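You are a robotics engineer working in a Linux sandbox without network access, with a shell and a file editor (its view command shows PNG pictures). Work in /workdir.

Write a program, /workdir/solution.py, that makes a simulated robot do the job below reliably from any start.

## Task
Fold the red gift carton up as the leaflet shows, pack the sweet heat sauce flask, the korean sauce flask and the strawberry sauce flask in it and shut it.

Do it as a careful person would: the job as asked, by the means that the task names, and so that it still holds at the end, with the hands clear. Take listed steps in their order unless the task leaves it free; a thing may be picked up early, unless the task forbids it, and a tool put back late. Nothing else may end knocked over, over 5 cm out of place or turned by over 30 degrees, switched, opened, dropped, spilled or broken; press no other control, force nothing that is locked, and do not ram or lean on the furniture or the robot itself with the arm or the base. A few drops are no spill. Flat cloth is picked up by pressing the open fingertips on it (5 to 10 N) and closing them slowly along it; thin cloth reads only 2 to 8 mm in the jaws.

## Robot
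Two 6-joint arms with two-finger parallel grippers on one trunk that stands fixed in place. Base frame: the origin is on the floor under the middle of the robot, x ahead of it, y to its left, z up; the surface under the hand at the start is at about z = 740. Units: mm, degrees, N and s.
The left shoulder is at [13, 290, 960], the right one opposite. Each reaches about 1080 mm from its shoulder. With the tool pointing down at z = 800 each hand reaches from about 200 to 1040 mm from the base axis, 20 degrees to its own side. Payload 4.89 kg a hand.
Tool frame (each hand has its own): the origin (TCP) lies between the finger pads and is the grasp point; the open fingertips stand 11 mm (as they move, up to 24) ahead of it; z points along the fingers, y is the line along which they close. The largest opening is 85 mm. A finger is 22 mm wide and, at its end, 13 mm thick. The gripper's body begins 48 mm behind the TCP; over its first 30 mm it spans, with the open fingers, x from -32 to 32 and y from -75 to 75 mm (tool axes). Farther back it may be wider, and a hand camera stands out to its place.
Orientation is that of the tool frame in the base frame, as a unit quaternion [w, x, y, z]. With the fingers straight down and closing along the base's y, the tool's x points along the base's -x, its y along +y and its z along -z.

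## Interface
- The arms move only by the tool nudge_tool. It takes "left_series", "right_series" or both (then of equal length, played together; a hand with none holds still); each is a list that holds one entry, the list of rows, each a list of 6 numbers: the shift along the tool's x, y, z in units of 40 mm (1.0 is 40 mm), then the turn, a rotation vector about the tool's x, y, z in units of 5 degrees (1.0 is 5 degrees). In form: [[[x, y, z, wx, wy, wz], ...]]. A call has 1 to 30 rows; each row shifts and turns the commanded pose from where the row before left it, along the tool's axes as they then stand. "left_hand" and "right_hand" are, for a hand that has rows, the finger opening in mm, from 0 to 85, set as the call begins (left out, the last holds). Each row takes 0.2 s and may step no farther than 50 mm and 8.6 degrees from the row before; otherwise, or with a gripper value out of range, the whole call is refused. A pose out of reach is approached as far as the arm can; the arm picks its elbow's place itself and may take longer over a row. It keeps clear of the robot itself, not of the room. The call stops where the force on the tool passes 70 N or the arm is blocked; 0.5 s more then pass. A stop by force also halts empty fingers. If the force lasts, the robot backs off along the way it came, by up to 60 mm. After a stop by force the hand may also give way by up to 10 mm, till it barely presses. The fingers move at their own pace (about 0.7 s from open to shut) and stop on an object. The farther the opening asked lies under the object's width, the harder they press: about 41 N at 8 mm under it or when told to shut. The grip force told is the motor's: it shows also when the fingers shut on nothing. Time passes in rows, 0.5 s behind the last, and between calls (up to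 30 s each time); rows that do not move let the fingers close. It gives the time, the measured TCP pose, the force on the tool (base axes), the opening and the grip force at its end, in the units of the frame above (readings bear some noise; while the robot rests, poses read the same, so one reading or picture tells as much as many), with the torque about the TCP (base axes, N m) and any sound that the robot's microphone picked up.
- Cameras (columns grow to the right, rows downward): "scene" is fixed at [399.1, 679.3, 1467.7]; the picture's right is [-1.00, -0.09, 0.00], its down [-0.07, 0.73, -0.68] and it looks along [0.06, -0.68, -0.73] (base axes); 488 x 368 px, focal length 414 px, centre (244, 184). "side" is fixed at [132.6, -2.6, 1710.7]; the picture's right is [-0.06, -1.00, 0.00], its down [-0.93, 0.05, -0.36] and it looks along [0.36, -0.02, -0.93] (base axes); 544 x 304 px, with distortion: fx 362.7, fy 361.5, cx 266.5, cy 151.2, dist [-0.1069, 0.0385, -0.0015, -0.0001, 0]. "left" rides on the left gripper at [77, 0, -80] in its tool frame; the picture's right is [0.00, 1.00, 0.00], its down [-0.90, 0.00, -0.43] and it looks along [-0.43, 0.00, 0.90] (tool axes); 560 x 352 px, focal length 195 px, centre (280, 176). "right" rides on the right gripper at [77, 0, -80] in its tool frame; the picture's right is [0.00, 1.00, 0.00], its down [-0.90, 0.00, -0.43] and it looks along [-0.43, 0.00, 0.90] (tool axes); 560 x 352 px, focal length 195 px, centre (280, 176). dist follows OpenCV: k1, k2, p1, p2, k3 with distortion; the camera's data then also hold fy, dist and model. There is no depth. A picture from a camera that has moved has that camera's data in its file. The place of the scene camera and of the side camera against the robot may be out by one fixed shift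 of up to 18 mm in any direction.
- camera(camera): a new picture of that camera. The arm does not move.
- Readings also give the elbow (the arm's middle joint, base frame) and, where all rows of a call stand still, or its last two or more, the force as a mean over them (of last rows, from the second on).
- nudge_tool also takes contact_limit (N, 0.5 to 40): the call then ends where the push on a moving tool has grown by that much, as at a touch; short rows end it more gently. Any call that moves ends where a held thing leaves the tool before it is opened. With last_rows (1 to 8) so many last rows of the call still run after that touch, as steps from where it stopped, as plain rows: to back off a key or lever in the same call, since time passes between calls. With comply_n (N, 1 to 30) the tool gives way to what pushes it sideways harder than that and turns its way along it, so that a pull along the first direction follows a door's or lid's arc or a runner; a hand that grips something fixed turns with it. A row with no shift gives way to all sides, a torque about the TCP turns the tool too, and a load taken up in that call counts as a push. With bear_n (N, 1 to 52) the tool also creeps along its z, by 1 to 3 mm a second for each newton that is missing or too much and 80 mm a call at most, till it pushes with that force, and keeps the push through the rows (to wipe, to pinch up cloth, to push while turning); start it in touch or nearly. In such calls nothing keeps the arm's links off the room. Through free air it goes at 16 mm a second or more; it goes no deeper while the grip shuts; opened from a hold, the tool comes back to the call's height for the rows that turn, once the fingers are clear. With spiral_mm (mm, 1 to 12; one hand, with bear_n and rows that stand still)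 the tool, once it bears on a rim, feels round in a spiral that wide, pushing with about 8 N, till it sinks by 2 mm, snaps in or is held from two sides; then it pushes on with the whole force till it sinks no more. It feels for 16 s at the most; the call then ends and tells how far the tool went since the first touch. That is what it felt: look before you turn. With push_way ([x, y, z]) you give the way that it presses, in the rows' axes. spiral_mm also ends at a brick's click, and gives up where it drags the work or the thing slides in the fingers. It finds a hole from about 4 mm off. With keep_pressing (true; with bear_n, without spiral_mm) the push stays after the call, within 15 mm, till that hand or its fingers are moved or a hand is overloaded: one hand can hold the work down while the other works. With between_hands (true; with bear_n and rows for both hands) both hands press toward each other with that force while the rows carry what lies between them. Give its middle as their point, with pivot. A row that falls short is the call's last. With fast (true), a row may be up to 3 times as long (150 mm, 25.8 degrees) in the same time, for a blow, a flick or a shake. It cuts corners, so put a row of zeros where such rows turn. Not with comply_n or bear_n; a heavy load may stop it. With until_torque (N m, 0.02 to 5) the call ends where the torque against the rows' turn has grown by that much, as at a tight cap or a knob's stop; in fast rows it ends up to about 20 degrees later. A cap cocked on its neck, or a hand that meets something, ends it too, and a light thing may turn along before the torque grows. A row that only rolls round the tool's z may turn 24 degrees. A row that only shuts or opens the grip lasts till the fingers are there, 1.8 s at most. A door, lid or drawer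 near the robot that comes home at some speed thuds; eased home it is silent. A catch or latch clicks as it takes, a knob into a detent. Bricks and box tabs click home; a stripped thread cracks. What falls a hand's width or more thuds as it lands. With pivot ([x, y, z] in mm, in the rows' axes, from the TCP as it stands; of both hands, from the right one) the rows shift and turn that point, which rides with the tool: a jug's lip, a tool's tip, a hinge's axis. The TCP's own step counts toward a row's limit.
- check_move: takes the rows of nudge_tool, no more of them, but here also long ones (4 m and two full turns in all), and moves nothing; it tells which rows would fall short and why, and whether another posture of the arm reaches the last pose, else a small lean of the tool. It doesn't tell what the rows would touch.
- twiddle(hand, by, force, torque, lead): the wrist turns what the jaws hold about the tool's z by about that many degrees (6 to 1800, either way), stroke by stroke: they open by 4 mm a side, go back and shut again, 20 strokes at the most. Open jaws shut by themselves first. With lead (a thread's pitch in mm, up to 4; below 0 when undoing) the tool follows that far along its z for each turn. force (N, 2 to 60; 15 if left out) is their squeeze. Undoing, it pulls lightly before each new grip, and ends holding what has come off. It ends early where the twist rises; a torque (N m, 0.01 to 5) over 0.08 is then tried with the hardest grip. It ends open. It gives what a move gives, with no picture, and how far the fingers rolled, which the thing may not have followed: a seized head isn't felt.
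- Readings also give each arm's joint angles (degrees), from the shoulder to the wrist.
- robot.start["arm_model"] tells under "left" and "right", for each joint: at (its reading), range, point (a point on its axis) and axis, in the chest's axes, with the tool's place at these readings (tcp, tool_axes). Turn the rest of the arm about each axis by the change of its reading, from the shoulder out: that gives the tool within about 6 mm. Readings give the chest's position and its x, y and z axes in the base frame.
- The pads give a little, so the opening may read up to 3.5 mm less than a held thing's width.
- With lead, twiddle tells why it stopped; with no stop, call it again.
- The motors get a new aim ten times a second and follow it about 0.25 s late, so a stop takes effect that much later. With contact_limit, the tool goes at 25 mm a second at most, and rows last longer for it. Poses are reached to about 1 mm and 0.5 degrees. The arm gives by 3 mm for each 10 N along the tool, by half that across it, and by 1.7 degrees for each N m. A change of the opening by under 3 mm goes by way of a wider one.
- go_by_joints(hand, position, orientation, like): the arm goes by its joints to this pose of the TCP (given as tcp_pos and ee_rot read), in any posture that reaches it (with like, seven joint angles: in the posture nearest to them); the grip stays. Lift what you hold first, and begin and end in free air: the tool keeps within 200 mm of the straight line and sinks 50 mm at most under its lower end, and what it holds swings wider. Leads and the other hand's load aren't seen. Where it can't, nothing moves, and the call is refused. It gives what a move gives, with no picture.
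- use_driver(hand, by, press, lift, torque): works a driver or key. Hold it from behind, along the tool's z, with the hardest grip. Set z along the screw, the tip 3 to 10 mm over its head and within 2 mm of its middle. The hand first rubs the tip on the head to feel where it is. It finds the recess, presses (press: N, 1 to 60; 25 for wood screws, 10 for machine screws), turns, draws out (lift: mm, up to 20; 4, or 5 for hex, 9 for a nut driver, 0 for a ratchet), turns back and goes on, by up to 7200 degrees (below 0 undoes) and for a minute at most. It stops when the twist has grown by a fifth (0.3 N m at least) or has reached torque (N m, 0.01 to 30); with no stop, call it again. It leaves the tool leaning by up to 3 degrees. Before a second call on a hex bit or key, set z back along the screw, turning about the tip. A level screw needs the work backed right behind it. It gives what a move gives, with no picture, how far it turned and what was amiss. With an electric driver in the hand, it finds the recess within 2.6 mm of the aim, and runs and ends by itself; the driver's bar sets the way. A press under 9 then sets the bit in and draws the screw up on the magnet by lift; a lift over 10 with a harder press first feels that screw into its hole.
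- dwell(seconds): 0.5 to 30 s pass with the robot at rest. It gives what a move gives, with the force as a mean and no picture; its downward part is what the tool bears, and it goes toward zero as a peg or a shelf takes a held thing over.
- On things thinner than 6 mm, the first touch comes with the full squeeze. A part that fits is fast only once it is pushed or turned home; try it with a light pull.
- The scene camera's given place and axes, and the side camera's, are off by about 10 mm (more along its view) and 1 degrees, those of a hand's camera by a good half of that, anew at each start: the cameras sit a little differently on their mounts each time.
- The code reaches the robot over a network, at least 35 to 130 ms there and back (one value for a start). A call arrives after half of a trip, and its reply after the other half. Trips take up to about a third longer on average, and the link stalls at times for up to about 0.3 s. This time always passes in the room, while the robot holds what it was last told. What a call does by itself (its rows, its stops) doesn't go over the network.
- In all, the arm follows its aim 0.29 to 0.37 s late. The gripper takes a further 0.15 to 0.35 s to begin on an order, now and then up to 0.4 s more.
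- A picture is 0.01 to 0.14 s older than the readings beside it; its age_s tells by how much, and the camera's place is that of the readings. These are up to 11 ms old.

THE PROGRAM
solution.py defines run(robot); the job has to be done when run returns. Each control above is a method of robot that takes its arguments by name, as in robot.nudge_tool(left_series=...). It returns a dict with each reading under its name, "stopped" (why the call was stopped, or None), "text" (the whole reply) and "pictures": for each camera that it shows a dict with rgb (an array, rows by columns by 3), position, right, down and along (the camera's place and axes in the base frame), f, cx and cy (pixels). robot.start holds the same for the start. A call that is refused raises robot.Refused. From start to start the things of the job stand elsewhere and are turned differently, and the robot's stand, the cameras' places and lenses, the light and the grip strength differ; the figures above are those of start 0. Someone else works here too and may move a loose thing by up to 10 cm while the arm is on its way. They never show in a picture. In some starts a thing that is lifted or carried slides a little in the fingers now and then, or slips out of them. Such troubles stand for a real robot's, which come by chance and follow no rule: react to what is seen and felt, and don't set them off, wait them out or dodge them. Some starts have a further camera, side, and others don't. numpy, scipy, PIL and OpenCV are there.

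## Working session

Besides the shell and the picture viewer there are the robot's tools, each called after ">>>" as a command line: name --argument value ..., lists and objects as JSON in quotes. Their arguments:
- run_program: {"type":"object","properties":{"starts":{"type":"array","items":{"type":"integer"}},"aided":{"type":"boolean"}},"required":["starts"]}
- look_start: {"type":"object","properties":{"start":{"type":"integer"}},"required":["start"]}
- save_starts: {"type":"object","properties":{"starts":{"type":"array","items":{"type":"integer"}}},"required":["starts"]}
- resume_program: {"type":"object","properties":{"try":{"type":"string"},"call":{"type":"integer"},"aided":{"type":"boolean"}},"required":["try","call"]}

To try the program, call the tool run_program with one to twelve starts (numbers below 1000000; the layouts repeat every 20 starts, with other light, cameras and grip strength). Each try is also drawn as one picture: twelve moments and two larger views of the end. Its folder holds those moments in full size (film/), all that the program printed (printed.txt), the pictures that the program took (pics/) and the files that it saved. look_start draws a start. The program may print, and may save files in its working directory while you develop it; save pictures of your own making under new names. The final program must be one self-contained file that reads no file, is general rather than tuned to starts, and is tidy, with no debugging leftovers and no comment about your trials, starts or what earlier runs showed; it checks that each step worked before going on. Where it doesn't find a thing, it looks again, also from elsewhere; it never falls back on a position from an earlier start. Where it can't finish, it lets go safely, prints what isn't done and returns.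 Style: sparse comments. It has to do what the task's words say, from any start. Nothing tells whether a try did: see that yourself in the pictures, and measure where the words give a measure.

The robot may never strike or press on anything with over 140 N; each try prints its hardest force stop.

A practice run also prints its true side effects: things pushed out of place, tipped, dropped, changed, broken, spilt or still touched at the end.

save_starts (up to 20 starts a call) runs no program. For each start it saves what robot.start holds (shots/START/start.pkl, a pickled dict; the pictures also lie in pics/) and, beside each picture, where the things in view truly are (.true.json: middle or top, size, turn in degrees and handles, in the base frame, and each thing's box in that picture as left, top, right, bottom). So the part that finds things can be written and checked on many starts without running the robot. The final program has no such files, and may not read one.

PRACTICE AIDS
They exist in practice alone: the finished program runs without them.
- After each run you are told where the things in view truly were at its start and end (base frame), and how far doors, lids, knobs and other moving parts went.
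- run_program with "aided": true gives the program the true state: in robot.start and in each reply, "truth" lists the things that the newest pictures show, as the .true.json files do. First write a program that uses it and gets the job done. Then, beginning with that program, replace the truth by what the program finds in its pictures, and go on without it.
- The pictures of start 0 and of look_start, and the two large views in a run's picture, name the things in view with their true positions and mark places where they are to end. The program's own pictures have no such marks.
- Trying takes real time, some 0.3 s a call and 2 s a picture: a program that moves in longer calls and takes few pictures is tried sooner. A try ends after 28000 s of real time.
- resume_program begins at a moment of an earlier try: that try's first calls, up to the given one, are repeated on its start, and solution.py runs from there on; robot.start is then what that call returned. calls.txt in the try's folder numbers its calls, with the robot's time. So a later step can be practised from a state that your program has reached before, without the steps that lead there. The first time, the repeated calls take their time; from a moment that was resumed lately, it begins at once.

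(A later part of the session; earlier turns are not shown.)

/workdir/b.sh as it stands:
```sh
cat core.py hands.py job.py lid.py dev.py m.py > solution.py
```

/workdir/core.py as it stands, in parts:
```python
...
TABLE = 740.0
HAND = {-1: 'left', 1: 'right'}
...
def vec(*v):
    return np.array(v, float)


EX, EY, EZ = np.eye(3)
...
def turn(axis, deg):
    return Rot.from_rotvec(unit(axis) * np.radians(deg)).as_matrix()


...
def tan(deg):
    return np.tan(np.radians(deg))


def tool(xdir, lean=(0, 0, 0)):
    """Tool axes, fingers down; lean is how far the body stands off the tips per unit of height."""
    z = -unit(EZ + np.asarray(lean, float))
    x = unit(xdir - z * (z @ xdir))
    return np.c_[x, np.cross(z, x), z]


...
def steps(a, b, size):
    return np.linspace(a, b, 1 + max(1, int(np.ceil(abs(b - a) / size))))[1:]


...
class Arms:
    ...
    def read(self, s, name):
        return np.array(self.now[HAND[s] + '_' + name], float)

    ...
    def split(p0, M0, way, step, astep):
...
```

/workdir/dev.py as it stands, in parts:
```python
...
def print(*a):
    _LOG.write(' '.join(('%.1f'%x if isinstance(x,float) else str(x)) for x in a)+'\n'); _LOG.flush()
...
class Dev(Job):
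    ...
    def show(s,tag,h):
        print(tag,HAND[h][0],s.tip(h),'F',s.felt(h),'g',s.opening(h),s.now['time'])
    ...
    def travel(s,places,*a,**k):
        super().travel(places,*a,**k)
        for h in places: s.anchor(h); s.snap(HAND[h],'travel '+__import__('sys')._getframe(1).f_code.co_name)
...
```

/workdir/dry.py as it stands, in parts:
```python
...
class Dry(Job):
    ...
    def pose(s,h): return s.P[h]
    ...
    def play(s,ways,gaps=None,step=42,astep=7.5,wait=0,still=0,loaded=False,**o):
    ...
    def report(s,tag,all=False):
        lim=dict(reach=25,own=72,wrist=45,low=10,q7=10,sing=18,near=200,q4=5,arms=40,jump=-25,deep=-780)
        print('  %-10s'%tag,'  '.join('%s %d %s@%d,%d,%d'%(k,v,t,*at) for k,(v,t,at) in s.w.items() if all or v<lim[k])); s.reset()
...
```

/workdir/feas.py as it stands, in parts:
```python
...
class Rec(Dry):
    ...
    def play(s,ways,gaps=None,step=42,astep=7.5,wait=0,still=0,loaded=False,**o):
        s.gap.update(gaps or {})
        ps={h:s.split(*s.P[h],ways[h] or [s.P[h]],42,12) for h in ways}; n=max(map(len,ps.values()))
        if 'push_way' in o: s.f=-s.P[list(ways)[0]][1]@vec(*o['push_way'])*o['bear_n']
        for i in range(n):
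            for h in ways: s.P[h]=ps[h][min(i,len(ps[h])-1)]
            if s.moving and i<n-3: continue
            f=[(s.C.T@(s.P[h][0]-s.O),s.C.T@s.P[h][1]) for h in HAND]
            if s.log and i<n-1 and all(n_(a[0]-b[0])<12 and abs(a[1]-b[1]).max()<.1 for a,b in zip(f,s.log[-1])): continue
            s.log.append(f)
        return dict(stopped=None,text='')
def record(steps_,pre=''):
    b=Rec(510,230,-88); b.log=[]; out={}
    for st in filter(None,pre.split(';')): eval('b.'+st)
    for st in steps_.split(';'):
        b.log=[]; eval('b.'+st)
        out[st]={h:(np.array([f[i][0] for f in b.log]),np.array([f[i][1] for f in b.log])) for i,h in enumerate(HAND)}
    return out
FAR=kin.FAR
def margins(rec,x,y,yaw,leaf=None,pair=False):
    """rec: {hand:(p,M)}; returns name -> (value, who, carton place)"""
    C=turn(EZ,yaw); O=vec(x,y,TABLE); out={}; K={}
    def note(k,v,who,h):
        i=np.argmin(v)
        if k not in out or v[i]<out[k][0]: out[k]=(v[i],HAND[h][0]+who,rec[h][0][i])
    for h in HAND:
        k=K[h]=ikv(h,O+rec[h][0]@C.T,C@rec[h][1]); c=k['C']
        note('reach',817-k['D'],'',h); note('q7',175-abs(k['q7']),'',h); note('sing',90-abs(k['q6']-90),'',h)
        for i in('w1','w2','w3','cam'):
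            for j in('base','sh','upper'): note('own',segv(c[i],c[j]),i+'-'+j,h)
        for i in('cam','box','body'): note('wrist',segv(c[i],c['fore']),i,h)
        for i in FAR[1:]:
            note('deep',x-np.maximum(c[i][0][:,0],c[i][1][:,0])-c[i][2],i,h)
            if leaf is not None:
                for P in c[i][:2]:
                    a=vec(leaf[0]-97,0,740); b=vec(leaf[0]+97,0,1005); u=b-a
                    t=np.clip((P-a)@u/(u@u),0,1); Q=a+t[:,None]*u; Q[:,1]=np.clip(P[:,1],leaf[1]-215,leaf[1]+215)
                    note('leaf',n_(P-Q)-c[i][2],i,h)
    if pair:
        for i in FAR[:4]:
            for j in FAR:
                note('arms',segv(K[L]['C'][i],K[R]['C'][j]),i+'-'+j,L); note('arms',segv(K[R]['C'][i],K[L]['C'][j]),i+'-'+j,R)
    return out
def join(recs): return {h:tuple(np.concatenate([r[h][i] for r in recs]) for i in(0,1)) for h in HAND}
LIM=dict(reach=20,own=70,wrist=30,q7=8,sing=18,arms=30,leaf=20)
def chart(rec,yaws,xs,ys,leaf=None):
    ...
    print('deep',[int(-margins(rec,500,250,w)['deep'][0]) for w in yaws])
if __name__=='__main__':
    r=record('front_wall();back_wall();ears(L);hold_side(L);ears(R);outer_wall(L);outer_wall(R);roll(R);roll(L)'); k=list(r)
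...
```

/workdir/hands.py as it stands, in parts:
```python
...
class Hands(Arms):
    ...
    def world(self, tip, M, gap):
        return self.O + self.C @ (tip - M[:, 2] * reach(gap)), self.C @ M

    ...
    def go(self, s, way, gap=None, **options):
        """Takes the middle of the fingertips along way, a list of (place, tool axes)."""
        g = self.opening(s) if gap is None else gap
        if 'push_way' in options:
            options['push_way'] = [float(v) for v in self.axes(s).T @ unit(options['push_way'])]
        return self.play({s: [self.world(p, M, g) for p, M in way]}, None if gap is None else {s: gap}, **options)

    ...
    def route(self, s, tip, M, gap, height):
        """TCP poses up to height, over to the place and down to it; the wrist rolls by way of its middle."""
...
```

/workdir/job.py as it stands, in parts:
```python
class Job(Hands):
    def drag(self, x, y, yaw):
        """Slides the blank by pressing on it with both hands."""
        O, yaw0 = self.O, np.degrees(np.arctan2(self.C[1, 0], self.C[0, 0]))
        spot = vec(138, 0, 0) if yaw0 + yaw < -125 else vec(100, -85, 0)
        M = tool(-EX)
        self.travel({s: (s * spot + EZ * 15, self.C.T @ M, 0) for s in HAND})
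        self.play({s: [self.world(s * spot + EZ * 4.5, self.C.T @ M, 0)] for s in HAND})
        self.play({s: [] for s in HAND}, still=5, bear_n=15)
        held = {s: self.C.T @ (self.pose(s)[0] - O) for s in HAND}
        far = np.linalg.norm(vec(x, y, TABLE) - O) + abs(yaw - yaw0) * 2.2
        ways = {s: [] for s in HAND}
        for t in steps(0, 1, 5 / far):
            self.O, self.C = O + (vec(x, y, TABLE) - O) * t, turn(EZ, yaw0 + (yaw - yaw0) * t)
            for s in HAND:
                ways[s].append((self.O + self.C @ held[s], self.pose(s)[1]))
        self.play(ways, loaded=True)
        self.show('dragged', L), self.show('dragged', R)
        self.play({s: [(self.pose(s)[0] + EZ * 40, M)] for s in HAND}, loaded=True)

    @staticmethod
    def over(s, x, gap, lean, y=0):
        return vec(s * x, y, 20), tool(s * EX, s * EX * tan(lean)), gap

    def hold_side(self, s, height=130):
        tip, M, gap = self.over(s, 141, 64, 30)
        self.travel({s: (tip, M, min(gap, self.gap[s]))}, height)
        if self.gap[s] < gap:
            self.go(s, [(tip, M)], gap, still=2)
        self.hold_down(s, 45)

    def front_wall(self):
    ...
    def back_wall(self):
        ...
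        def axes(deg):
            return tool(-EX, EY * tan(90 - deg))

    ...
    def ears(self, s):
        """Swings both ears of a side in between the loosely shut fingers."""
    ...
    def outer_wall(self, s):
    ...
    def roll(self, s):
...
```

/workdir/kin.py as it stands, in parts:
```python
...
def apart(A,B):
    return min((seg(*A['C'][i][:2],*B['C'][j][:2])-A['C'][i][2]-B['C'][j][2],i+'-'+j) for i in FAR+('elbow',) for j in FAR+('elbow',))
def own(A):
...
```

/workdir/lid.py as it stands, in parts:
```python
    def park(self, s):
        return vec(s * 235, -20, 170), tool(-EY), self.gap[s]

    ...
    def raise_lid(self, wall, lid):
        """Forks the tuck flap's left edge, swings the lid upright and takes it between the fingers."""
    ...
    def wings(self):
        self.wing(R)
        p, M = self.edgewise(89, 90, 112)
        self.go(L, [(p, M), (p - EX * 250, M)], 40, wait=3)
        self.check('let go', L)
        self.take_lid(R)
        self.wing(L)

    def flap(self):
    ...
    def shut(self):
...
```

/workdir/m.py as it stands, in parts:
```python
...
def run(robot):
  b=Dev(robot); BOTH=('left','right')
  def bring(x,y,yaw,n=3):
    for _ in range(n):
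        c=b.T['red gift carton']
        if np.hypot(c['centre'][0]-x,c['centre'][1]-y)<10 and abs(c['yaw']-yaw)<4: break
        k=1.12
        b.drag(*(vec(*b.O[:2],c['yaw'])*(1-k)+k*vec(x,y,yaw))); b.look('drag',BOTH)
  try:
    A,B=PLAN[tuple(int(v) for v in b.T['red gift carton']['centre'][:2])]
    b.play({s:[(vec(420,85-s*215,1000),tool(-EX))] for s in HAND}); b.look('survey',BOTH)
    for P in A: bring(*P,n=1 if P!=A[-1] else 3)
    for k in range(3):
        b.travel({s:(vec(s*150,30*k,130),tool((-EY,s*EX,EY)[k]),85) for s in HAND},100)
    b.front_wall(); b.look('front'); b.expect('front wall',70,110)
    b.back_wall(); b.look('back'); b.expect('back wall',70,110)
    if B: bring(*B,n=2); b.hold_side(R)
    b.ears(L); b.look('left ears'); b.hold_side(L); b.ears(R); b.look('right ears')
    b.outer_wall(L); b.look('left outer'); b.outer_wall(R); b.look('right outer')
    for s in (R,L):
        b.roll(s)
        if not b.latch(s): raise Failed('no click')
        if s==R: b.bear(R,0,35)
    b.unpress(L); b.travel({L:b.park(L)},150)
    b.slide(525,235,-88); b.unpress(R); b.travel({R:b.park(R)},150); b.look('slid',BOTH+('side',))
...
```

```bash
cd /workdir && for d in runs/039_*; do echo == $d; grep -E "ANG|FAILED|STOP|seated|TXT" $d/log.txt | grep -v "left the tool" | cut -c1-170; done
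```

```text
== runs/039_start21
ANG start #2 0.0 [325.0, 329.0, 741.0] -74.0 0 
ANG survey #5 2.1 [325.0, 329.0, 741.0] -74.0 0 
   TXT left hand out of reach, approached as far as the arm can: row 7 (row 7: the arm would meet the robot's body; short by 28.0 mm and 0.0 degrees)
FAILED a hand cannot reach its place
== runs/039_start27
ANG start #2 0.0 [403.0, 247.0, 741.0] -81.0 0 
ANG survey #5 2.0 [403.0, 247.0, 741.0] -81.0 0 
ANG drag #16 12.7 [408.0, 237.0, 742.0] -86.0 0 
   TXT left hand out of reach, approached as far as the arm can: row 12 (row 12: joint 6 at its end (1 is at the shoulder); short by 2.0 mm and 7.0 degrees)
FAILED a hand cannot reach its place
== runs/039_start33
ANG start #2 0.0 [514.0, 301.0, 741.0] 8.0 0 
ANG survey #5 2.8 [514.0, 301.0, 741.0] 8.0 0 
ANG drag #16 18.1 [476.0, 383.0, 742.0] 8.0 0 
   STOP stopped in row 12 (left hand): the force on the tool passed its limit at 70 N (the readings are from after the stop); the commanded pose is now the measured one
ANG drag #28 33.0 [483.0, 367.0, 742.0] -33.0 0 
ANG drag #40 48.1 [485.0, 347.0, 742.0] -74.0 0 
ANG drag #51 58.7 [474.0, 349.0, 742.0] -80.0 0 
   TXT left hand out of reach, approached as far as the arm can: row 11 (row 11: joint 6 at its end (1 is at the shoulder); short by 2.0 mm and 7.0 degrees)
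FAILED a hand cannot reach its place
== runs/039_start38
ANG start #2 0.0 [575.0, 229.0, 741.0] -63.0 0 
ANG survey #5 2.0 [575.0, 229.0, 741.0] -63.0 0 
ANG drag #17 17.3 [539.0, 242.0, 742.0] -82.0 0 
ANG drag #28 27.2 [532.0, 244.0, 742.0] -85.0 0 
   TXT left hand out of reach, approached as far as the arm can: row 12 (row 12: joint 6 at its end (1 is at the shoulder); short by 2.0 mm and 5.0 degrees)
FAILED a hand cannot reach its place
```

```bash
cd /workdir && python3 - <<'E'
s=open('job.py').read()
a=s.index("    def drag(self"); b=s.index("    @staticmethod\n    def over")
s=s[:a]+'''    def drag(self, x, y, yaw, flat=True):
        """Slides the blank by pressing on it with both hands, at spots that suit both arms."""
        O, yaw0 = self.O, np.degrees(np.arctan2(self.C[1, 0], self.C[0, 0]))
        frame = lambda t: (O + (vec(x, y, TABLE) - O) * t, turn(EZ, yaw0 + (yaw - yaw0) * t))

        def strain(pair):
            worst = 0
            for origin, C in map(frame, (0, 0.5, 1)):
                at = {s: origin + C @ p for s, p in pair.items()}
                far = [np.hypot(at[s][0] - 60, at[s][1] + 420 * s) for s in HAND]
                worst = max(worst, 400 - min(far), max(far) - 840, 220 - at[L][1] + at[R][1])
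            return worst

        spots = [vec(s * u, v, 0) for u, v in ((138, 0), (100, -85), (100, 85), (50, 170), (0, -90), (0, 0)) for s in HAND]
        spots = min(({L: p, R: q} for p in spots for q in spots), key=strain) if flat else {s: s * EX * 138 for s in HAND}
        M = tool(-EX)
        self.travel({s: (spots[s] + EZ * 15, self.C.T @ M, 0) for s in HAND})
        self.play({s: [self.world(spots[s] + EZ * 4.5, self.C.T @ M, 0)] for s in HAND})
        self.play({s: [] for s in HAND}, still=5, bear_n=15)
        held = {s: self.C.T @ (self.pose(s)[0] - O) for s in HAND}
        far = max(np.linalg.norm(frame(1)[0] + frame(1)[1] @ held[s] - self.pose(s)[0]) for s in HAND)
        way = [frame(t) for t in steps(0, 1, 5 / far)]
        self.play({s: [(origin + C @ held[s], self.pose(s)[1]) for origin, C in way] for s in HAND}, loaded=True)
        self.O, self.C = way[-1]
        self.show('dragged', L), self.show('dragged', R)
        self.play({s: [(self.pose(s)[0] + EZ * 40, M)] for s in HAND}, loaded=True)

'''+s[b:]
open('job.py','w').write(s)
s=open('m.py').read()
s=s.replace("tool((-EY,s*EX,EY)[k])","tool((-EY,s*EX,s*EX+EY)[k])").replace("def bring(x,y,yaw,n=3):","def bring(x,y,yaw,n=3,flat=True):")
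s=s.replace("""        k=1.12
        b.drag(*(vec(*b.O[:2],c['yaw'])*(1-k)+k*vec(x,y,yaw)));""","""        k=min(1.15,58/max(1,abs(c['yaw']-yaw)))
        b.drag(*(vec(*b.O[:2],c['yaw'])*(1-k)+k*vec(x,y,yaw)),flat);""").replace("bring(*B,n=2)","bring(*B,n=2,flat=False)").replace("<10 and","<12 and")
open('m.py','w').write(s)
E
./b.sh; cat > /tmp/t.py <<'E'
import sys; sys.path.insert(0,'/workdir')
from dry import *
for P,Q in(((325,329,-74),(425,261,-81)),((514,301,8),(463,397,8)),((476,383,8),(472,362,-50)),((474,365,-38),(470,348,-88)),((671,186,1),(600,220,-57)),((439,84,-8),(440,200,-66)),((379,310,-115),(470,340,-85))):
    b=Dry(*P); b.P={h:(vec(420,85-h*215,1000),tool(-EX)) for h in HAND}; b.K={h:kin.ik(h,*b.P[h]) for h in HAND}; b.drag(*Q); b.report(str(P))
    print([ (b.C.T@(b.P[h][0]-b.O)).round() for h in HAND])
for P in((412,270,-80),(470,350,-82),(525,245,-88)):
    b=Dry(*P)
    for k in range(3): b.travel({s:(vec(s*150,30*k,130),tool((-EY,s*EX,s*EX+EY)[k]),85) for s in HAND},100); b.report(str(P))
    b.front_wall(); b.report('fw'); b.back_wall(); b.report('bw'); b.drag(505,P[1],-88,False); b.report('drag')
E
python3 /tmp/t.py
```

```text
  (325, 329, -74) 
[array([-50., 170.,  69.]), array([138.,  -0.,  69.])]
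  (514, 301, 8) 
[array([ 50., 170.,  69.]), array([-100.,  -85.,   69.])]
  (476, 383, 8) 
[array([-50., 170.,  69.]), array([  0., -90.,  69.])]
  (474, 365, -38) 
[array([-100.,   85.,   69.]), array([100., -85.,  69.])]
  (671, 186, 1) 
[array([-50., 170.,  69.]), array([ -0., -90.,  69.])]
  (439, 84, -8) 
[array([-50., 170.,  69.]), array([100., -85.,  69.])]
  (379, 310, -115) 
[array([-138.,    0.,   69.]), array([138.,  -0.,  69.])]
  (412, 270, -80) 
  (412, 270, -80) 
  (412, 270, -80) 
  fw         
  bw         deep -819 lw2@0,280,79
  drag       
  (470, 350, -82) 
  (470, 350, -82) 
  (470, 350, -82) 
  fw         
  bw         own 71 lw1-base@0,-79,180  deep -879 lw2@0,280,80
  drag       deep -788 lw3@-102,158,233
  (525, 245, -88) 
  (525, 245, -88) 
  (525, 245, -88) 
  fw         
  bw         deep -937 lw2@0,280,80
  drag       deep -858 lw3@-102,159,233
```

>>> run_program --starts '[21,27,38,33]' --aided true

```text
start 21: the program ran to its end; ended at 41 s after 36 calls; force stops 0; side effects: none; picture: runs/040_start21/film.png
truly, at the start (base frame, mm): red gift carton middle [325.0, 329.0, 741.0], turned -74.0 degrees; sweet heat sauce flask middle [464.0, -120.0, 752.0], turned 74.0 degrees; red gift carton inside top [328.0, 330.0, 743.0], turned -74.0 degrees; korean sauce flask middle [387.0, -93.0, 752.0], turned 67.0 degrees; strawberry sauce flask middle [309.0, -66.0, 752.0], turned 73.0 degrees; red gift carton tuck flap middle [569.0, 398.0, 741.0], turned to -0.0 degrees (shut 90.0, open 0.0); red gift carton left lid wing middle [463.0, 470.0, 741.0], turned to 0.0 degrees (shut 90.0, open 0.0); gift carton leaflet middle [717.0, -50.0, 873.0], turned -93.0 degrees; red gift carton lid middle [490.0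, 376.0, 741.0], turned to -0.0 degrees (shut 90.0, open 0.0); red gift carton left back ear middle [379.0, 451.0, 741.0], turned to 0.0 degrees (shut 90.0, open 0.0); red gift carton back wall middle [408.0, 353.0, 741.0], turned to -0.0 degrees (shut 90.0, open 0.0); red gift carton right lid wing middle [516.0, 281.0, 741.0], turned to 0.0 degrees (shut 90.0, open 0.0); green napkin middle [714.0, 691.0, 755.0]; cream flask tray middle [386.0, -95.0, 747.0], turned 71.0 degrees; red gift carton right back ear middle [435.0, 253.0, 741.0], turned to 0.0 degrees (shut 90.0, open 0.0); red gift carton left outer wall middle [292.0, 444.0, 741.0], turned to 0.0 degrees (shut 90.0, open 0.0)
truly, at the end (base frame, mm): red gift carton middle [417.0, 267.0, 742.0], turned -79.0 degrees; sweet heat sauce flask middle [464.0, -120.0, 752.0], turned 74.0 degrees; red gift carton inside top [421.0, 267.0, 743.0], turned -79.0 degrees; korean sauce flask middle [387.0, -93.0, 752.0], turned 67.0 degrees; strawberry sauce flask middle [309.0, -66.0, 752.0], turned 73.0 degrees; red gift carton left outer wall middle [394.0, 383.0, 742.0], turned to 0.0 degrees (shut 90.0, open 0.0); red gift carton left back ear middle [481.0, 384.0, 742.0], turned to 0.2 degrees (shut 90.0, open 0.0); red gift carton back wall middle [502.0, 284.0, 742.0], turned to 0.0 degrees (shut 90.0, open 0.0); red gift carton left wall top middle [386.0, 421.0, 742.0], turned to -0.0 degrees (shut 90.0, open 0.0); red gift carton left front ear middle [313.0, 351.0, 742.0], turned to 0.1 degrees (shut 90.0, open 0.0); red gift carton front wall middle [332.0, 250.0, 742.0], turned to 0.1 degrees (shut 90.0, open 0.0); red gift carton left inner wall middle [379.0, 459.0, 742.0], turned to -0.0 degrees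 (shut 90.0, open 0.0); red gift carton left lid wing middle [566.0, 396.0, 742.0], turned to 0.4 degrees (shut 90.0, open 0.0); red gift carton lid middle [586.0, 300.0, 742.0], turned to 0.0 degrees (shut 90.0, open 0.0); red gift carton right outer wall middle [440.0, 150.0, 742.0], turned to -0.0 degrees (shut 90.0, open 0.0); red gift carton right back ear middle [521.0, 183.0, 742.0], turned to 0.1 degrees (shut 90.0, open 0.0)
truly, parts that move: red gift carton tuck flap turns from 90 (shut) to 0 (open) degrees: -0 at the start, -0 to 0.3 on the way, 0.3 at the end; red gift carton left lid wing turns from 90 (shut) to 0 (open) degrees: 0 at the start, 0 to 0.4 on the way, 0.4 at the end; red gift carton lid turns from 90 (shut) to 0 (open) degrees: -0 at the start, -0 to -0 on the way, 0 at the end; red gift carton left back ear turns from 90 (shut) to 0 (open) degrees: 0 at the start, 0 to 0.2 on the way, 0.2 at the end; red gift carton back wall turns from 90 (shut) to 0 (open) degrees: -0 at the start, -0 to -0 on the way, 0 at the end; red gift carton right lid wing turns from 90 (shut) to 0 (open) degrees: 0 at the start, 0 to 0.1 on the way, 0.1 at the end; red gift carton right back ear turns from 90 (shut) to 0 (open) degrees: 0 at the start, 0 to 0.1 on the way, 0.1 at the end; red gift carton left outer wall turns from 90 (shut) to 0 (open) degrees: 0 at the start, 0 to 0 on the way, 0 at the end

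start 27: the program ran to its end; ended at 36 s after 35 calls; force stops 0; side effects: none; picture: runs/040_start27/film.png
truly, at the start (base frame, mm): red gift carton middle [403.0, 247.0, 741.0], turned -81.0 degrees; sweet heat sauce flask middle [509.0, -207.0, 752.0], turned 54.0 degrees; red gift carton inside top [407.0, 248.0, 743.0], turned -81.0 degrees; korean sauce flask middle [445.0, -155.0, 752.0], turned 47.0 degrees; strawberry sauce flask middle [381.0, -103.0, 752.0], turned 53.0 degrees; gift carton leaflet middle [716.0, -97.0, 873.0], turned -89.0 degrees; red gift carton back wall middle [489.0, 260.0, 741.0], turned to -0.0 degrees (shut 90.0, open 0.0); cream flask tray middle [443.0, -157.0, 747.0], turned 51.0 degrees; red gift carton lid middle [573.0, 274.0, 741.0], turned to -0.0 degrees (shut 90.0, open 0.0); red gift carton right back ear middle [503.0, 159.0, 741.0], turned to 0.0 degrees (shut 90.0, open 0.0); red gift carton left back ear middle [471.0, 362.0, 741.0], turned to 0.0 degrees (shut 90.0, open 0.0); red gift carton right lid wing middle [587.0, 176.0, 741.0], turned to 0.0 degrees (shut 90.0, open 0.0); red gift carton left lid wing middle [557.0, 370.0, 741.0], turned to 0.0 degrees (shut 90.0, open 0.0); red gift carton right outer wall middle [421.0, 129.0, 741.0], turned to 0.0 degrees (shut 90.0, open 0.0); red gift carton tuck flap middle [654.0, 286.0, 741.0], turned to -0.0 degrees (shut 90.0, open 0.0); red gift carton left outer wall middle [384.0, 365.0, 741.0], turned to 0.0 degrees (shut 90.0, open 0.0)
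truly, at the end (base frame, mm): red gift carton middle [408.0, 237.0, 742.0], turned -85.0 degrees; sweet heat sauce flask middle [509.0, -207.0, 752.0], turned 54.0 degrees; red gift carton inside top [412.0, 238.0, 743.0], turned -85.0 degrees; korean sauce flask middle [445.0, -155.0, 752.0], turned 47.0 degrees; strawberry sauce flask middle [381.0, -103.0, 752.0], turned 53.0 degrees; red gift carton left outer wall middle [398.0, 356.0, 742.0], turned to 0.0 degrees (shut 90.0, open 0.0); red gift carton left back ear middle [485.0, 347.0, 742.0], turned to 0.0 degrees (shut 90.0, open 0.0); red gift carton back wall middle [495.0, 245.0, 742.0], turned to -0.0 degrees (shut 90.0, open 0.0); red gift carton left wall top middle [395.0, 395.0, 742.0], turned to -0.0 degrees (shut 90.0, open 0.0); red gift carton left front ear middle [314.0, 333.0, 742.0], turned to 0.0 degrees (shut 90.0, open 0.0); red gift carton front wall middle [322.0, 230.0, 742.0], turned to 0.0 degrees (shut 90.0, open 0.0); red gift carton left inner wall middle [392.0, 432.0, 742.0], turned to -0.0 degrees (shut 90.0, open 0.0); red gift carton left lid wing middle [571.0, 349.0, 742.0], turned to 0.2 degrees (shut 90.0, open 0.0); red gift carton right outer wall middle [418.0, 119.0, 742.0], turned to -0.0 degrees (shut 90.0, open 0.0); red gift carton lid middle [580.0, 252.0, 742.0], turned to 0.0 degrees (shut 90.0, open 0.0); red gift carton right back ear middle [502.0, 142.0, 742.0], turned to 0.1 degrees (shut 90.0, open 0.0)
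truly, parts that move: red gift carton back wall turns from 90 (shut) to 0 (open) degrees: -0 at the start, -0 to -0 on the way, -0 at the end; red gift carton lid turns from 90 (shut) to 0 (open) degrees: -0 at the start, -0 to -0 on the way, 0 at the end; red gift carton right back ear turns from 90 (shut) to 0 (open) degrees: 0 at the start, 0 to 0.1 on the way, 0.1 at the end; red gift carton left back ear turns from 90 (shut) to 0 (open) degrees: 0 at the start, 0 to 0 on the way, 0 at the end; red gift carton right lid wing turns from 90 (shut) to 0 (open) degrees: 0 at the start, 0 to 0.1 on the way, 0.1 at the end; red gift carton left lid wing turns from 90 (shut) to 0 (open) degrees: 0 at the start, 0 to 0.2 on the way, 0.2 at the end; red gift carton right outer wall turns from 90 (shut) to 0 (open) degrees: 0 at the start, -0.1 to 0 on the way, -0 at the end; red gift carton tuck flap turns from 90 (shut) to 0 (open) degrees: -0 at the start, -0 to -0 on the way, -0 at the end

start 38: the program crashed; ended at 86 s after 71 calls; force stops 0; side effects: gift box front is still touched; gift box left side is still touched; picture: runs/040_start38/film.png
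truly, at the start (base frame, mm): red gift carton middle [575.0, 229.0, 741.0], turned -63.0 degrees; sweet heat sauce flask middle [484.0, -228.0, 752.0], turned -56.0 degrees; red gift carton inside top [579.0, 231.0, 743.0], turned -63.0 degrees; korean sauce flask middle [554.0, -185.0, 752.0], turned -63.0 degrees; strawberry sauce flask middle [624.0, -142.0, 752.0], turned -57.0 degrees; cream flask tray middle [552.0, -183.0, 747.0], turned -59.0 degrees; red gift carton left outer wall middle [521.0, 335.0, 741.0], turned to 0.0 degrees (shut 90.0, open 0.0); red gift carton front wall middle [498.0, 190.0, 741.0], turned to -0.0 degrees (shut 90.0, open 0.0); red gift carton left front ear middle [452.0, 282.0, 741.0], turned to -0.0 degrees (shut 90.0, open 0.0); red gift carton back wall middle [653.0, 269.0, 741.0], turned to -0.0 degrees (shut 90.0, open 0.0); red gift carton left back ear middle [605.0, 359.0, 741.0], turned to 0.0 degrees (shut 90.0, open 0.0); red gift carton left wall top middle [503.0, 370.0, 741.0], turned to -0.0 degrees (shut 90.0, open 0.0); red gift carton left inner wall middle [486.0, 403.0, 741.0], turned to -0.0 degrees (shut 90.0, open 0.0); red gift carton right outer wall middle [629.0, 123.0, 741.0], turned to 0.0 degrees (shut 90.0, open 0.0); red gift carton right front ear middle [545.0, 99.0, 741.0], turned to -0.0 degrees (shut 90.0, open 0.0); red gift carton right back ear middle [698.0, 176.0, 741.0], turned to 0.0 degrees (shut 90.0, open 0.0)
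truly, at the end (base frame, mm): red gift carton middle [535.0, 245.0, 741.0], turned -85.0 degrees; sweet heat sauce flask middle [484.0, -228.0, 752.0], turned -56.0 degrees; red gift carton inside top [539.0, 245.0, 743.0], turned -85.0 degrees; korean sauce flask middle [554.0, -185.0, 752.0], turned -63.0 degrees; strawberry sauce flask middle [624.0, -142.0, 752.0], turned -57.0 degrees; red gift carton left wall top middle [521.0, 402.0, 741.0], turned to 2.1 degrees (shut 90.0, open 0.0); red gift carton left outer wall middle [524.0, 363.0, 741.0], turned to -0.2 degrees (shut 90.0, open 0.0); red gift carton left inner wall middle [517.0, 440.0, 743.0], turned to -0.0 degrees (shut 90.0, open 0.0); red gift carton left front ear middle [499.0, 344.0, 765.0], turned to -9.3 degrees (shut 90.0, open 0.0); red gift carton front wall middle [511.0, 243.0, 763.0], turned to 142.5 degrees (shut 90.0, open 0.0); red gift carton left back ear middle [611.0, 355.0, 742.0], turned to 0.8 degrees (shut 90.0, open 0.0); red gift carton back wall middle [622.0, 253.0, 741.0], turned to 0.0 degrees (shut 90.0, open 0.0); red gift carton right front ear middle [518.0, 140.0, 765.0], turned to -8.5 degrees (shut 90.0, open 0.0); red gift carton right outer wall middle [546.0, 126.0, 741.0], turned to -0.0 degrees (shut 90.0, open 0.0); red gift carton right back ear middle [629.0, 150.0, 742.0], turned to 0.0 degrees (shut 90.0, open 0.0); red gift carton lid middle [707.0, 260.0, 742.0], turned to 0.0 degrees (shut 90.0, open 0.0)
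truly, parts that move: red gift carton left outer wall turns from 90 (shut) to 0 (open) degrees: 0 at the start, -0.2 to 0.1 on the way, -0.2 at the end; red gift carton front wall turns from 90 (shut) to 0 (open) degrees: -0 at the start, -0 to 142.5 on the way, 142.5 at the end; red gift carton left front ear turns from 90 (shut) to 0 (open) degrees: -0 at the start, -9.3 to -0 on the way, -9.3 at the end; red gift carton back wall turns from 90 (shut) to 0 (open) degrees: -0 at the start, -0.1 to -0 on the way, 0 at the end; red gift carton left back ear turns from 90 (shut) to 0 (open) degrees: 0 at the start, 0 to 0.8 on the way, 0.8 at the end; red gift carton left wall top turns from 90 (shut) to 0 (open) degrees: -0 at the start, -0 to 2.1 on the way, 2.1 at the end; red gift carton left inner wall turns from 90 (shut) to 0 (open) degrees: -0 at the start, -0 to -0 on the way, -0 at the end; red gift carton right outer wall turns from 90 (shut) to 0 (open) degrees: 0 at the start, -0.1 to 0 on the way, -0 at the end
Traceback (most recent call last):
  File "solution.py", line 722, in run
    b.front_wall(); b.look('front'); b.expect('front wall',70,110)
    ~~~~~~~~~~~~^^
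  File "solution.py", line 331, in front_wall
    self.go(R, [], still=16, bear_n=self.hard, push_way=-EZ)
                                    ^^^^^^^^^
AttributeError: 'Dev' object has no attribute 'hard'

start 33: the program ran to its end; ended at 105 s after 86 calls; force stops 0; side effects: none; picture: runs/040_start33/film.png
truly, at the start (base frame, mm): red gift carton middle [514.0, 301.0, 741.0], turned 8.0 degrees; sweet heat sauce flask middle [552.0, -7.0, 752.0], turned 78.0 degrees; red gift carton inside top [514.0, 305.0, 743.0], turned 8.0 degrees; korean sauce flask middle [473.0, 14.0, 752.0], turned 71.0 degrees; strawberry sauce flask middle [393.0, 36.0, 752.0], turned 77.0 degrees; gift carton leaflet middle [752.0, -62.0, 873.0], turned -95.0 degrees; cream flask tray middle [472.0, 12.0, 747.0], turned 75.0 degrees; red gift carton front wall middle [526.0, 215.0, 741.0], turned to -0.0 degrees (shut 90.0, open 0.0); red gift carton back wall middle [502.0, 387.0, 741.0], turned to -0.0 degrees (shut 90.0, open 0.0); red gift carton lid middle [491.0, 472.0, 741.0], turned to -0.0 degrees (shut 90.0, open 0.0); red gift carton right front ear middle [628.0, 230.0, 741.0], turned to -0.0 degrees (shut 90.0, open 0.0); red gift carton right back ear middle [604.0, 399.0, 741.0], turned to 0.0 degrees (shut 90.0, open 0.0); red gift carton left back ear middle [401.0, 372.0, 741.0], turned to 0.0 degrees (shut 90.0, open 0.0); red gift carton left front ear middle [424.0, 202.0, 741.0], turned to -0.0 degrees (shut 90.0, open 0.0); red gift carton right lid wing middle [588.0, 484.0, 741.0], turned to 0.0 degrees (shut 90.0, open 0.0); red gift carton left lid wing middle [394.0, 458.0, 741.0], turned to 0.0 degrees (shut 90.0,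 open 0.0)
truly, at the end (base frame, mm): red gift carton middle [475.0, 349.0, 741.0], turned -80.0 degrees; sweet heat sauce flask middle [552.0, -7.0, 752.0], turned 78.0 degrees; red gift carton inside top [479.0, 350.0, 743.0], turned -80.0 degrees; korean sauce flask middle [473.0, 14.0, 752.0], turned 71.0 degrees; strawberry sauce flask middle [393.0, 36.0, 752.0], turned 77.0 degrees; red gift carton left outer wall middle [454.0, 466.0, 742.0], turned to 0.1 degrees (shut 90.0, open 0.0); red gift carton left wall top middle [447.0, 505.0, 742.0], turned to -0.0 degrees (shut 90.0, open 0.0); red gift carton left front ear middle [376.0, 436.0, 757.0], turned to 0.3 degrees (shut 90.0, open 0.0); red gift carton left inner wall middle [440.0, 542.0, 742.0], turned to -0.0 degrees (shut 90.0, open 0.0); red gift carton left back ear middle [541.0, 465.0, 742.0], turned to 0.1 degrees (shut 90.0, open 0.0); red gift carton front wall middle [393.0, 335.0, 758.0], turned to 27.6 degrees (shut 90.0, open 0.0); red gift carton back wall middle [560.0, 365.0, 741.0], turned to 0.0 degrees (shut 90.0, open 0.0); red gift carton right front ear middle [413.0, 234.0, 757.0], turned to 0.2 degrees (shut 90.0, open 0.0); red gift carton left lid wing middle [626.0, 476.0, 742.0], turned to 0.8 degrees (shut 90.0, open 0.0); red gift carton lid middle [644.0, 380.0, 742.0], turned to 0.0 degrees (shut 90.0, open 0.0); red gift carton right outer wall middle [496.0, 232.0, 742.0], turned to 0.0 degrees (shut 90.0, open 0.0)
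truly, parts that move: red gift carton front wall turns from 90 (shut) to 0 (open) degrees: -0 at the start, -0.2 to 61.8 on the way, 27.6 at the end; red gift carton back wall turns from 90 (shut) to 0 (open) degrees: -0 at the start, -0.1 to 0.1 on the way, 0 at the end; red gift carton lid turns from 90 (shut) to 0 (open) degrees: -0 at the start, -0 to -0 on the way, 0 at the end; red gift carton right front ear turns from 90 (shut) to 0 (open) degrees: -0 at the start, -0.1 to 0.2 on the way, 0.2 at the end; red gift carton right back ear turns from 90 (shut) to 0 (open) degrees: 0 at the start, 0 to 0.2 on the way, 0.2 at the end; red gift carton left back ear turns from 90 (shut) to 0 (open) degrees: 0 at the start, -0.1 to 0.4 on the way, 0.1 at the end; red gift carton left front ear turns from 90 (shut) to 0 (open) degrees: -0 at the start, -0.1 to 0.3 on the way, 0.3 at the end; red gift carton right lid wing turns from 90 (shut) to 0 (open) degrees: 0 at the start, 0 to 0.4 on the way, 0.4 at the end
```

```bash
cd /workdir && for d in runs/040_*; do echo == $d; grep -E "ANG|FAILED|STOP|seated|TXT" $d/log.txt | grep -v "left the tool" | cut -c1-170; done
```

```text
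== runs/040_start21
ANG start #2 0.0 [325.0, 329.0, 741.0] -74.0 0 
ANG survey #5 2.1 [325.0, 329.0, 741.0] -74.0 0 
ANG drag #17 18.3 [417.0, 267.0, 742.0] -79.0 0 
   TXT right hand out of reach, approached as far as the arm can: row 20 (row 20: the arm would meet the other arm; short by 14.0 mm and 7.0 degrees)
FAILED a hand cannot reach its place
== runs/040_start27
ANG start #2 0.0 [403.0, 247.0, 741.0] -81.0 0 
ANG survey #5 2.0 [403.0, 247.0, 741.0] -81.0 0 
ANG drag #16 12.7 [408.0, 237.0, 742.0] -85.0 0 
   TXT right hand out of reach, approached as far as the arm can: row 20 (row 20: the arm would meet the other arm; short by 13.0 mm and 7.0 degrees)
FAILED a hand cannot reach its place
== runs/040_start33
ANG start #2 0.0 [514.0, 301.0, 741.0] 8.0 0 
ANG survey #5 2.0 [514.0, 301.0, 741.0] 8.0 0 
ANG drag #16 16.2 [472.0, 389.0, 742.0] 7.0 0 
ANG drag #28 32.7 [487.0, 368.0, 742.0] -28.0 0 
ANG drag #40 48.3 [488.0, 346.0, 742.0] -72.0 0 
ANG drag #51 59.2 [474.0, 349.0, 742.0] -80.0 0 
   TXT left hand out of reach, approached as far as the arm can: row 3 (row 3: the arm would meet the other arm; short by 4.0 mm and 0.0 degrees)
FAILED a hand cannot reach its place
== runs/040_start38
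ANG start #2 0.0 [575.0, 229.0, 741.0] -63.0 0 
ANG survey #5 1.9 [575.0, 229.0, 741.0] -63.0 0 
ANG drag #17 17.3 [537.0, 242.0, 742.0] -82.0 0 
ANG drag #28 27.4 [532.0, 244.0, 741.0] -85.0 0 
```

```bash
cd /workdir && sed -i 's/bear_n=self.hard/bear_n=45/' job.py && tail -4 runs/040_start21/log.txt | cut -c1-150; tail -7 runs/040_start33/log.txt | cut -c1-150; tail -3 runs/040_start21/calls.txt;  cat > /tmp/t.py <<'E'
import sys; sys.path.insert(0,'/workdir')
from dry import *
def near(b):
    A,B=b.K[L],b.K[R]; F=kin.FAR+('elbow','upper')
    d=sorted((round(kin.seg(*A['C'][i][:2],*B['C'][j][:2])-A['C'][i][2]-B['C'][j][2]),i+'-'+j) for i in F for j in F)
    return d[:5]
def trace(b,s,place,h):
    w=b.split(*b.P[s],b.route(s,*place,h),46,8)
    for i,(p,M) in enumerate(w):
        b.P[s]=(p,M); b.K[s]=kin.ik(s,p,M); print(i+1,(b.C.T@(p-b.O)).round(),near(b))
for P in((417,267,-79),(532,244,-85)):
    b=Dry(*P); k=2
    b.travel({s:(vec(s*150,30*k,130),tool((-EY,s*EX,s*EX+EY)[k]),85) for s in HAND},100)
    b.travel({L:b.over(L,42,60,40,10)})
    import io,contextlib
    f=io.StringIO()
    with contextlib.redirect_stdout(f): trace(b,R,(vec(-30,-139.5,15),tool(-EY,EY*tan(1)),0),110)
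    print(''.join(f.getvalue().splitlines(True)[-7:]))
b=Dry(474,349,-80); b.travel({L:b.over(L,42,60,40,10),R:(vec(-30,-139.5,66),tool(-EY,EY*tan(1)),0)}); b.go(L,[(vec(-42,10,25),b.axes(L))]); trace(b,L,b.over(L,141,60,30),10)
E
python3 /tmp/t.py
```

```text
dragged r [134.6  -0.1   2.3] F [-5.  -2.  13.6] g 0.0 17.4
ANG drag #17 18.3 [417.0, 267.0, 742.0] -79.0 0 
   TXT right hand out of reach, approached as far as the arm can: row 20 (row 20: the arm would meet the other arm; short by 14.0 mm and 7.0 degrees)
FAILED a hand cannot reach its place
ANG drag #51 59.2 [474.0, 349.0, 742.0] -80.0 0 
edge r [ -30.4 -133.2   -0. ] F [ 2.1 -9.2  2.9] g 0.1 91.3
rise 20 r [ -30.4 -129.    23.3] F [  0.7 -13.5   0.3] g 0.1 | 0 0 -80  fw=19
rise 44 r [ -30.5 -113.3   50. ] F [ 3.1 -9.8  4.9] g 0.1 | 0 0 -80  fw=45
rise 59 r [-30.6 -96.2  63. ] F [ 1.7 -7.1  7.5] g 0.1 | 0 1 -80  fw=62
   TXT left hand out of reach, approached as far as the arm can: row 3 (row 3: the arm would meet the other arm; short by 4.0 mm and 0.0 degrees)
FAILED a hand cannot reach its place
34 36.2 s go_by_joints
35 36.3 s camera
36 41.0 s nudge_tool
16 [  6. -99. 132.] [(82, 'upper-w3'), (84, 'upper-w2'), (92, 'upper-cam'), (97, 'upper-body'), (97, 'upper-knuck')]
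17 [  -3. -109.  132.] [(69, 'upper-w3'), (70, 'upper-cam'), (71, 'upper-w2'), (84, 'upper-body'), (88, 'upper-knuck')]
18 [ -12. -119.  131.] [(48, 'upper-cam'), (55, 'upper-w3'), (58, 'upper-w2'), (71, 'upper-body'), (80, 'upper-knuck')]
19 [ -21. -129.  131.] [(27, 'upper-cam'), (42, 'upper-w3'), (45, 'upper-w2'), (58, 'upper-body'), (73, 'upper-knuck')]
20 [ -30. -139.  130.] [(6, 'upper-cam'), (29, 'upper-w3'), (31, 'upper-w2'), (45, 'upper-body'), (66, 'upper-knuck')]
21 [ -30. -139.   85.] [(16, 'upper-cam'), (35, 'upper-w3'), (37, 'upper-w2'), (53, 'upper-body'), (69, 'w2-w3')]
22 [ -30. -139.   39.] [(42, 'upper-cam'), (42, 'upper-w3'), (43, 'upper-w2'), (62, 'upper-body'), (62, 'w2-w2')]

16 [  6. -99. 132.] [(103, 'w2-knuck'), (104, 'box-box'), (106, 'box-body'), (107, 'box-knuck'), (107, 'w2-body')]
17 [  -3. -109.  132.] [(94, 'w2-knuck'), (98, 'w2-body'), (103, 'w1-knuck'), (103, 'w2-w3'), (105, 'box-box')]
18 [ -12. -119.  131.] [(86, 'w2-knuck'), (91, 'w2-body'), (95, 'w1-knuck'), (95, 'w2-w3'), (100, 'w2-box')]
19 [ -21. -129.  131.] [(79, 'w2-knuck'), (83, 'w2-body'), (88, 'w2-w3'), (89, 'w1-knuck'), (94, 'w1-body')]
20 [ -30. -139.  130.] [(73, 'w2-knuck'), (77, 'w2-body'), (81, 'w2-w3'), (83, 'w1-knuck'), (88, 'w1-body')]
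21 [ -30. -139.   85.] [(77, 'w2-w3'), (78, 'w2-body'), (85, 'knuck-knuck'), (88, 'w1-w3'), (89, 'w1-body')]
22 [ -30. -139.   39.] [(68, 'knuck-box'), (70, 'knuck-knuck'), (71, 'knuck-body'), (72, 'w2-w2'), (77, 'w2-w3')]

1 [-86.   7.  39.] [(39, 'upper-cam'), (40, 'upper-w2'), (48, 'upper-w1'), (59, 'upper-w3'), (78, 'w2-w3')]
2 [-118.    3.   37.] [(34, 'upper-cam'), (40, 'upper-w2'), (49, 'upper-w1'), (58, 'upper-w3'), (84, 'upper-body')]
3 [-151.    0.   36.] [(29, 'upper-cam'), (41, 'upper-w2'), (50, 'upper-w1'), (56, 'upper-w3'), (79, 'upper-body')]
```

```bash
cd /workdir && python3 - <<'E'
s=open('kin.py').read()
s=s.replace("for i in FAR+('elbow',) for j in FAR+('elbow',))","for i in FAR+('elbow','upper','sh') for j in FAR+('elbow','upper','sh'))")
open('kin.py','w').write(s)
s=open('feas.py').read()
s=s.replace("for i in FAR[:4]:","for i in FAR[:4]+('upper','sh','elbow'):").replace("arms=30","arms=36")
s=s.replace("if s.moving and i<n-3: continue","if s.moving and 3<i<n-5: continue")
s=s[:s.index("if __name__")]+'''def why(r,*P,leaf=None):
    for i in r:
        m={a:(int(v[0]),v[1],v[2].round().astype(int).tolist()) for a,v in margins(r[i],*P,leaf,True).items() if a!='deep' and v[0]<LIM[a]}
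        if m: print(P,i,m)
if __name__=='__main__':
    r=record('front_wall();back_wall()','travel({s:b.park(s) for s in HAND})')
    for k in r: print(k); chart(r[k],(-105,-90,-75,-60),range(520,399,-20),range(170,371,40))
    for P in((410,235,-86),(412,270,-80),(470,350,-82)): why(r,*P)
    r=record('ears(L);hold_side(L);ears(R);outer_wall(L);outer_wall(R);roll(R);roll(L)','travel({s:b.park(s) for s in HAND});hold_side(R)')
    chart(join(list(r.values())),(-105,-90,-75,-60),range(560,459,-20),range(170,371,40))
    for P in((505,250,-88),(505,362,-83)): why(r,*P)
    r=record('raise_lid(85,43);wings();flap();shut()','travel({s:b.park(s) for s in HAND})')
    why(r,525,235,-88)
'''
open('feas.py','w').write(s)
E
python3 feas.py
```

```text
front_wall()
     yaw -105                | yaw -90                 | yaw -75                 | yaw -60                
     170 210 250 290 330 370 | 170 210 250 290 330 370 | 170 210 250 290 330 370 | 170 210 250 290 330 370
 520   . a 0 a18 a30 a45 a50 |   .   .   . a15 a37 a56 |   .   .   .   . a 2 a25 |   .   .   .   .   . r12
 500   . a14 a34 a48 a65 a68 |   .   . a10 a33 a55 a74 |   .   .   .   . a20 a43 | o 7 o 7 o 0   .   . r 2
 480 a 1 a29 a50 a66 a85 a89 |   . a 0 a28 a52 a74 a93 |   .   .   . a11 a38 a61 | o28 o27 o19 o 6   . a16
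 460 a15 a43 a67 a85 a99 a99 |   . a16 a46 a71 a93 a99 |   .   . a 2 a27 a53 a78 | o49 o48 o39 o24 a12 a34
 440 a33 a58 a84 a99 a99 a99 |   . a30 a62 a89 a99 a99 | o 0   . a14 a41 a63 a92 | o72 o69 o59 o42 a29 a54
 420 a50 a77 a99 a99 a99 a99 | a 6 a40 a73 a99 a99 a99 | o20 o13 a31 a62 a83 a99 | o95 o91 o78 o60 a41 a70
 400 a66 a95 a99 a99 a99 a99 | a18 a48 a77 a99 a99 a99 | o40 o32 a44 a77 a99 a99 | o99 o99 o97 o76 o52 a72
deep [118, 87, 97, 152]
back_wall()
     yaw -105                | yaw -90                 | yaw -75                 | yaw -60                
     170 210 250 290 330 370 | 170 210 250 290 330 370 | 170 210 250 290 330 370 | 170 210 250 290 330 370
 520   .   .   .   .   . a10 |   .   .   .   .   .   . |   .   .   .   .   .   . |   .   .   .   .   .   .
 500   .   .   .   . a 6 a24 |   .   .   .   .   . a13 |   .   .   .   .   .   . | o 6 o 5   .   .   .   .
 480   .   .   . a 5 a20 a38 |   .   .   .   . a 7 a28 |   .   .   .   . a 7 a16 | o26 o25 o17 o 4   .   .
 460   .   . a 5 a22 a35 a53 |   .   . a 3 a16 a22 a42 |   .   .   . a 8 a29 a40 | o47 o45 o36 o21 o 2 a13
 440   .   . a21 a39 a50 a68 |   . a 0 a24 a39 a40 a55 |   .   .   . a24 a48 a62 | o69 o66 o55 o38 o18 a25
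 420   . a16 a37 a57 a67 a84 |   . a18 a44 a61 a60 a74 | o17 o10 a 6 a35 a62 a81 | o91 o86 o73 o55 o32 a30
 400 a17 a38 a53 a75 a84 a99 |   . a32 a61 a81 a79 a94 | o37 o29 o15 a38 a66 a89 | o99 o99 o93 o72 o46 a45
deep [400, 412, 400, 364]
(410, 235, -86) front_wall() {'arms': (-14, 'lsh-cam', [-54, 10, 35])}
(410, 235, -86) back_wall() {'arms': (0, 'lsh-cam', [-149, 0, 99])}
(412, 270, -80) front_wall() {'arms': (-29, 'lsh-cam', [-54, 10, 35])}
(412, 270, -80) back_wall() {'arms': (-6, 'lsh-cam', [-149, 0, 99])}
(470, 350, -82) front_wall() {'arms': (-42, 'lsh-w2', [-150, 0, 25])}
(470, 350, -82) back_wall() {'arms': (14, 'lsh-cam', [-149, 0, 99])}
     yaw -105                | yaw -90                 | yaw -75                 | yaw -60                
     170 210 250 290 330 370 | 170 210 250 290 330 370 | 170 210 250 290 330 370 | 170 210 250 290 330 370
 560   . a 1 a 9 a17 a25 a33 |   .   .   .   .   . a 6 |   .   .   .   . r 1 r32 |   .   .   . r 2 r28 r59
 540   . a 1 a 9 a18 a26 a34 |   .   .   .   .   . a 8 |   .   .   .   .   . r20 | o13   .   .   . r15 r46
 520   . q 1 a10 a18 a27 a35 |   .   .   .   . a 0 a 9 |   .   .   .   .   . r 7 | o31 o12   .   . r 2 r34
 500 q 0 q 2 a10 a19 a28 a36 |   .   .   .   . a 1 a11 |   .   .   .   .   .   . | o49 o30 o 8   . o 1 r22
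 480 q 1 q 4 a10 a20 a29 a38 |   .   .   .   . a 3 a13 |   .   .   . o 7 o12 o12 | o67 o46 o23 o10 o20 o25
 460 q 3 q 5 a11 a21 a30 a39 |   .   . o 2 o 8 o 9 a15 |   .   . o14 o25 o31 o31 | o84 o63 o39 o27 o39 o44
deep [235, 154, 237, 307]
(525, 235, -88) flap() {'arms': (24, 'lupper-w3', [-176, 21, 145])}
(525, 235, -88) shut() {'arms': (9, 'lupper-w2', [-176, 21, 145])}
```

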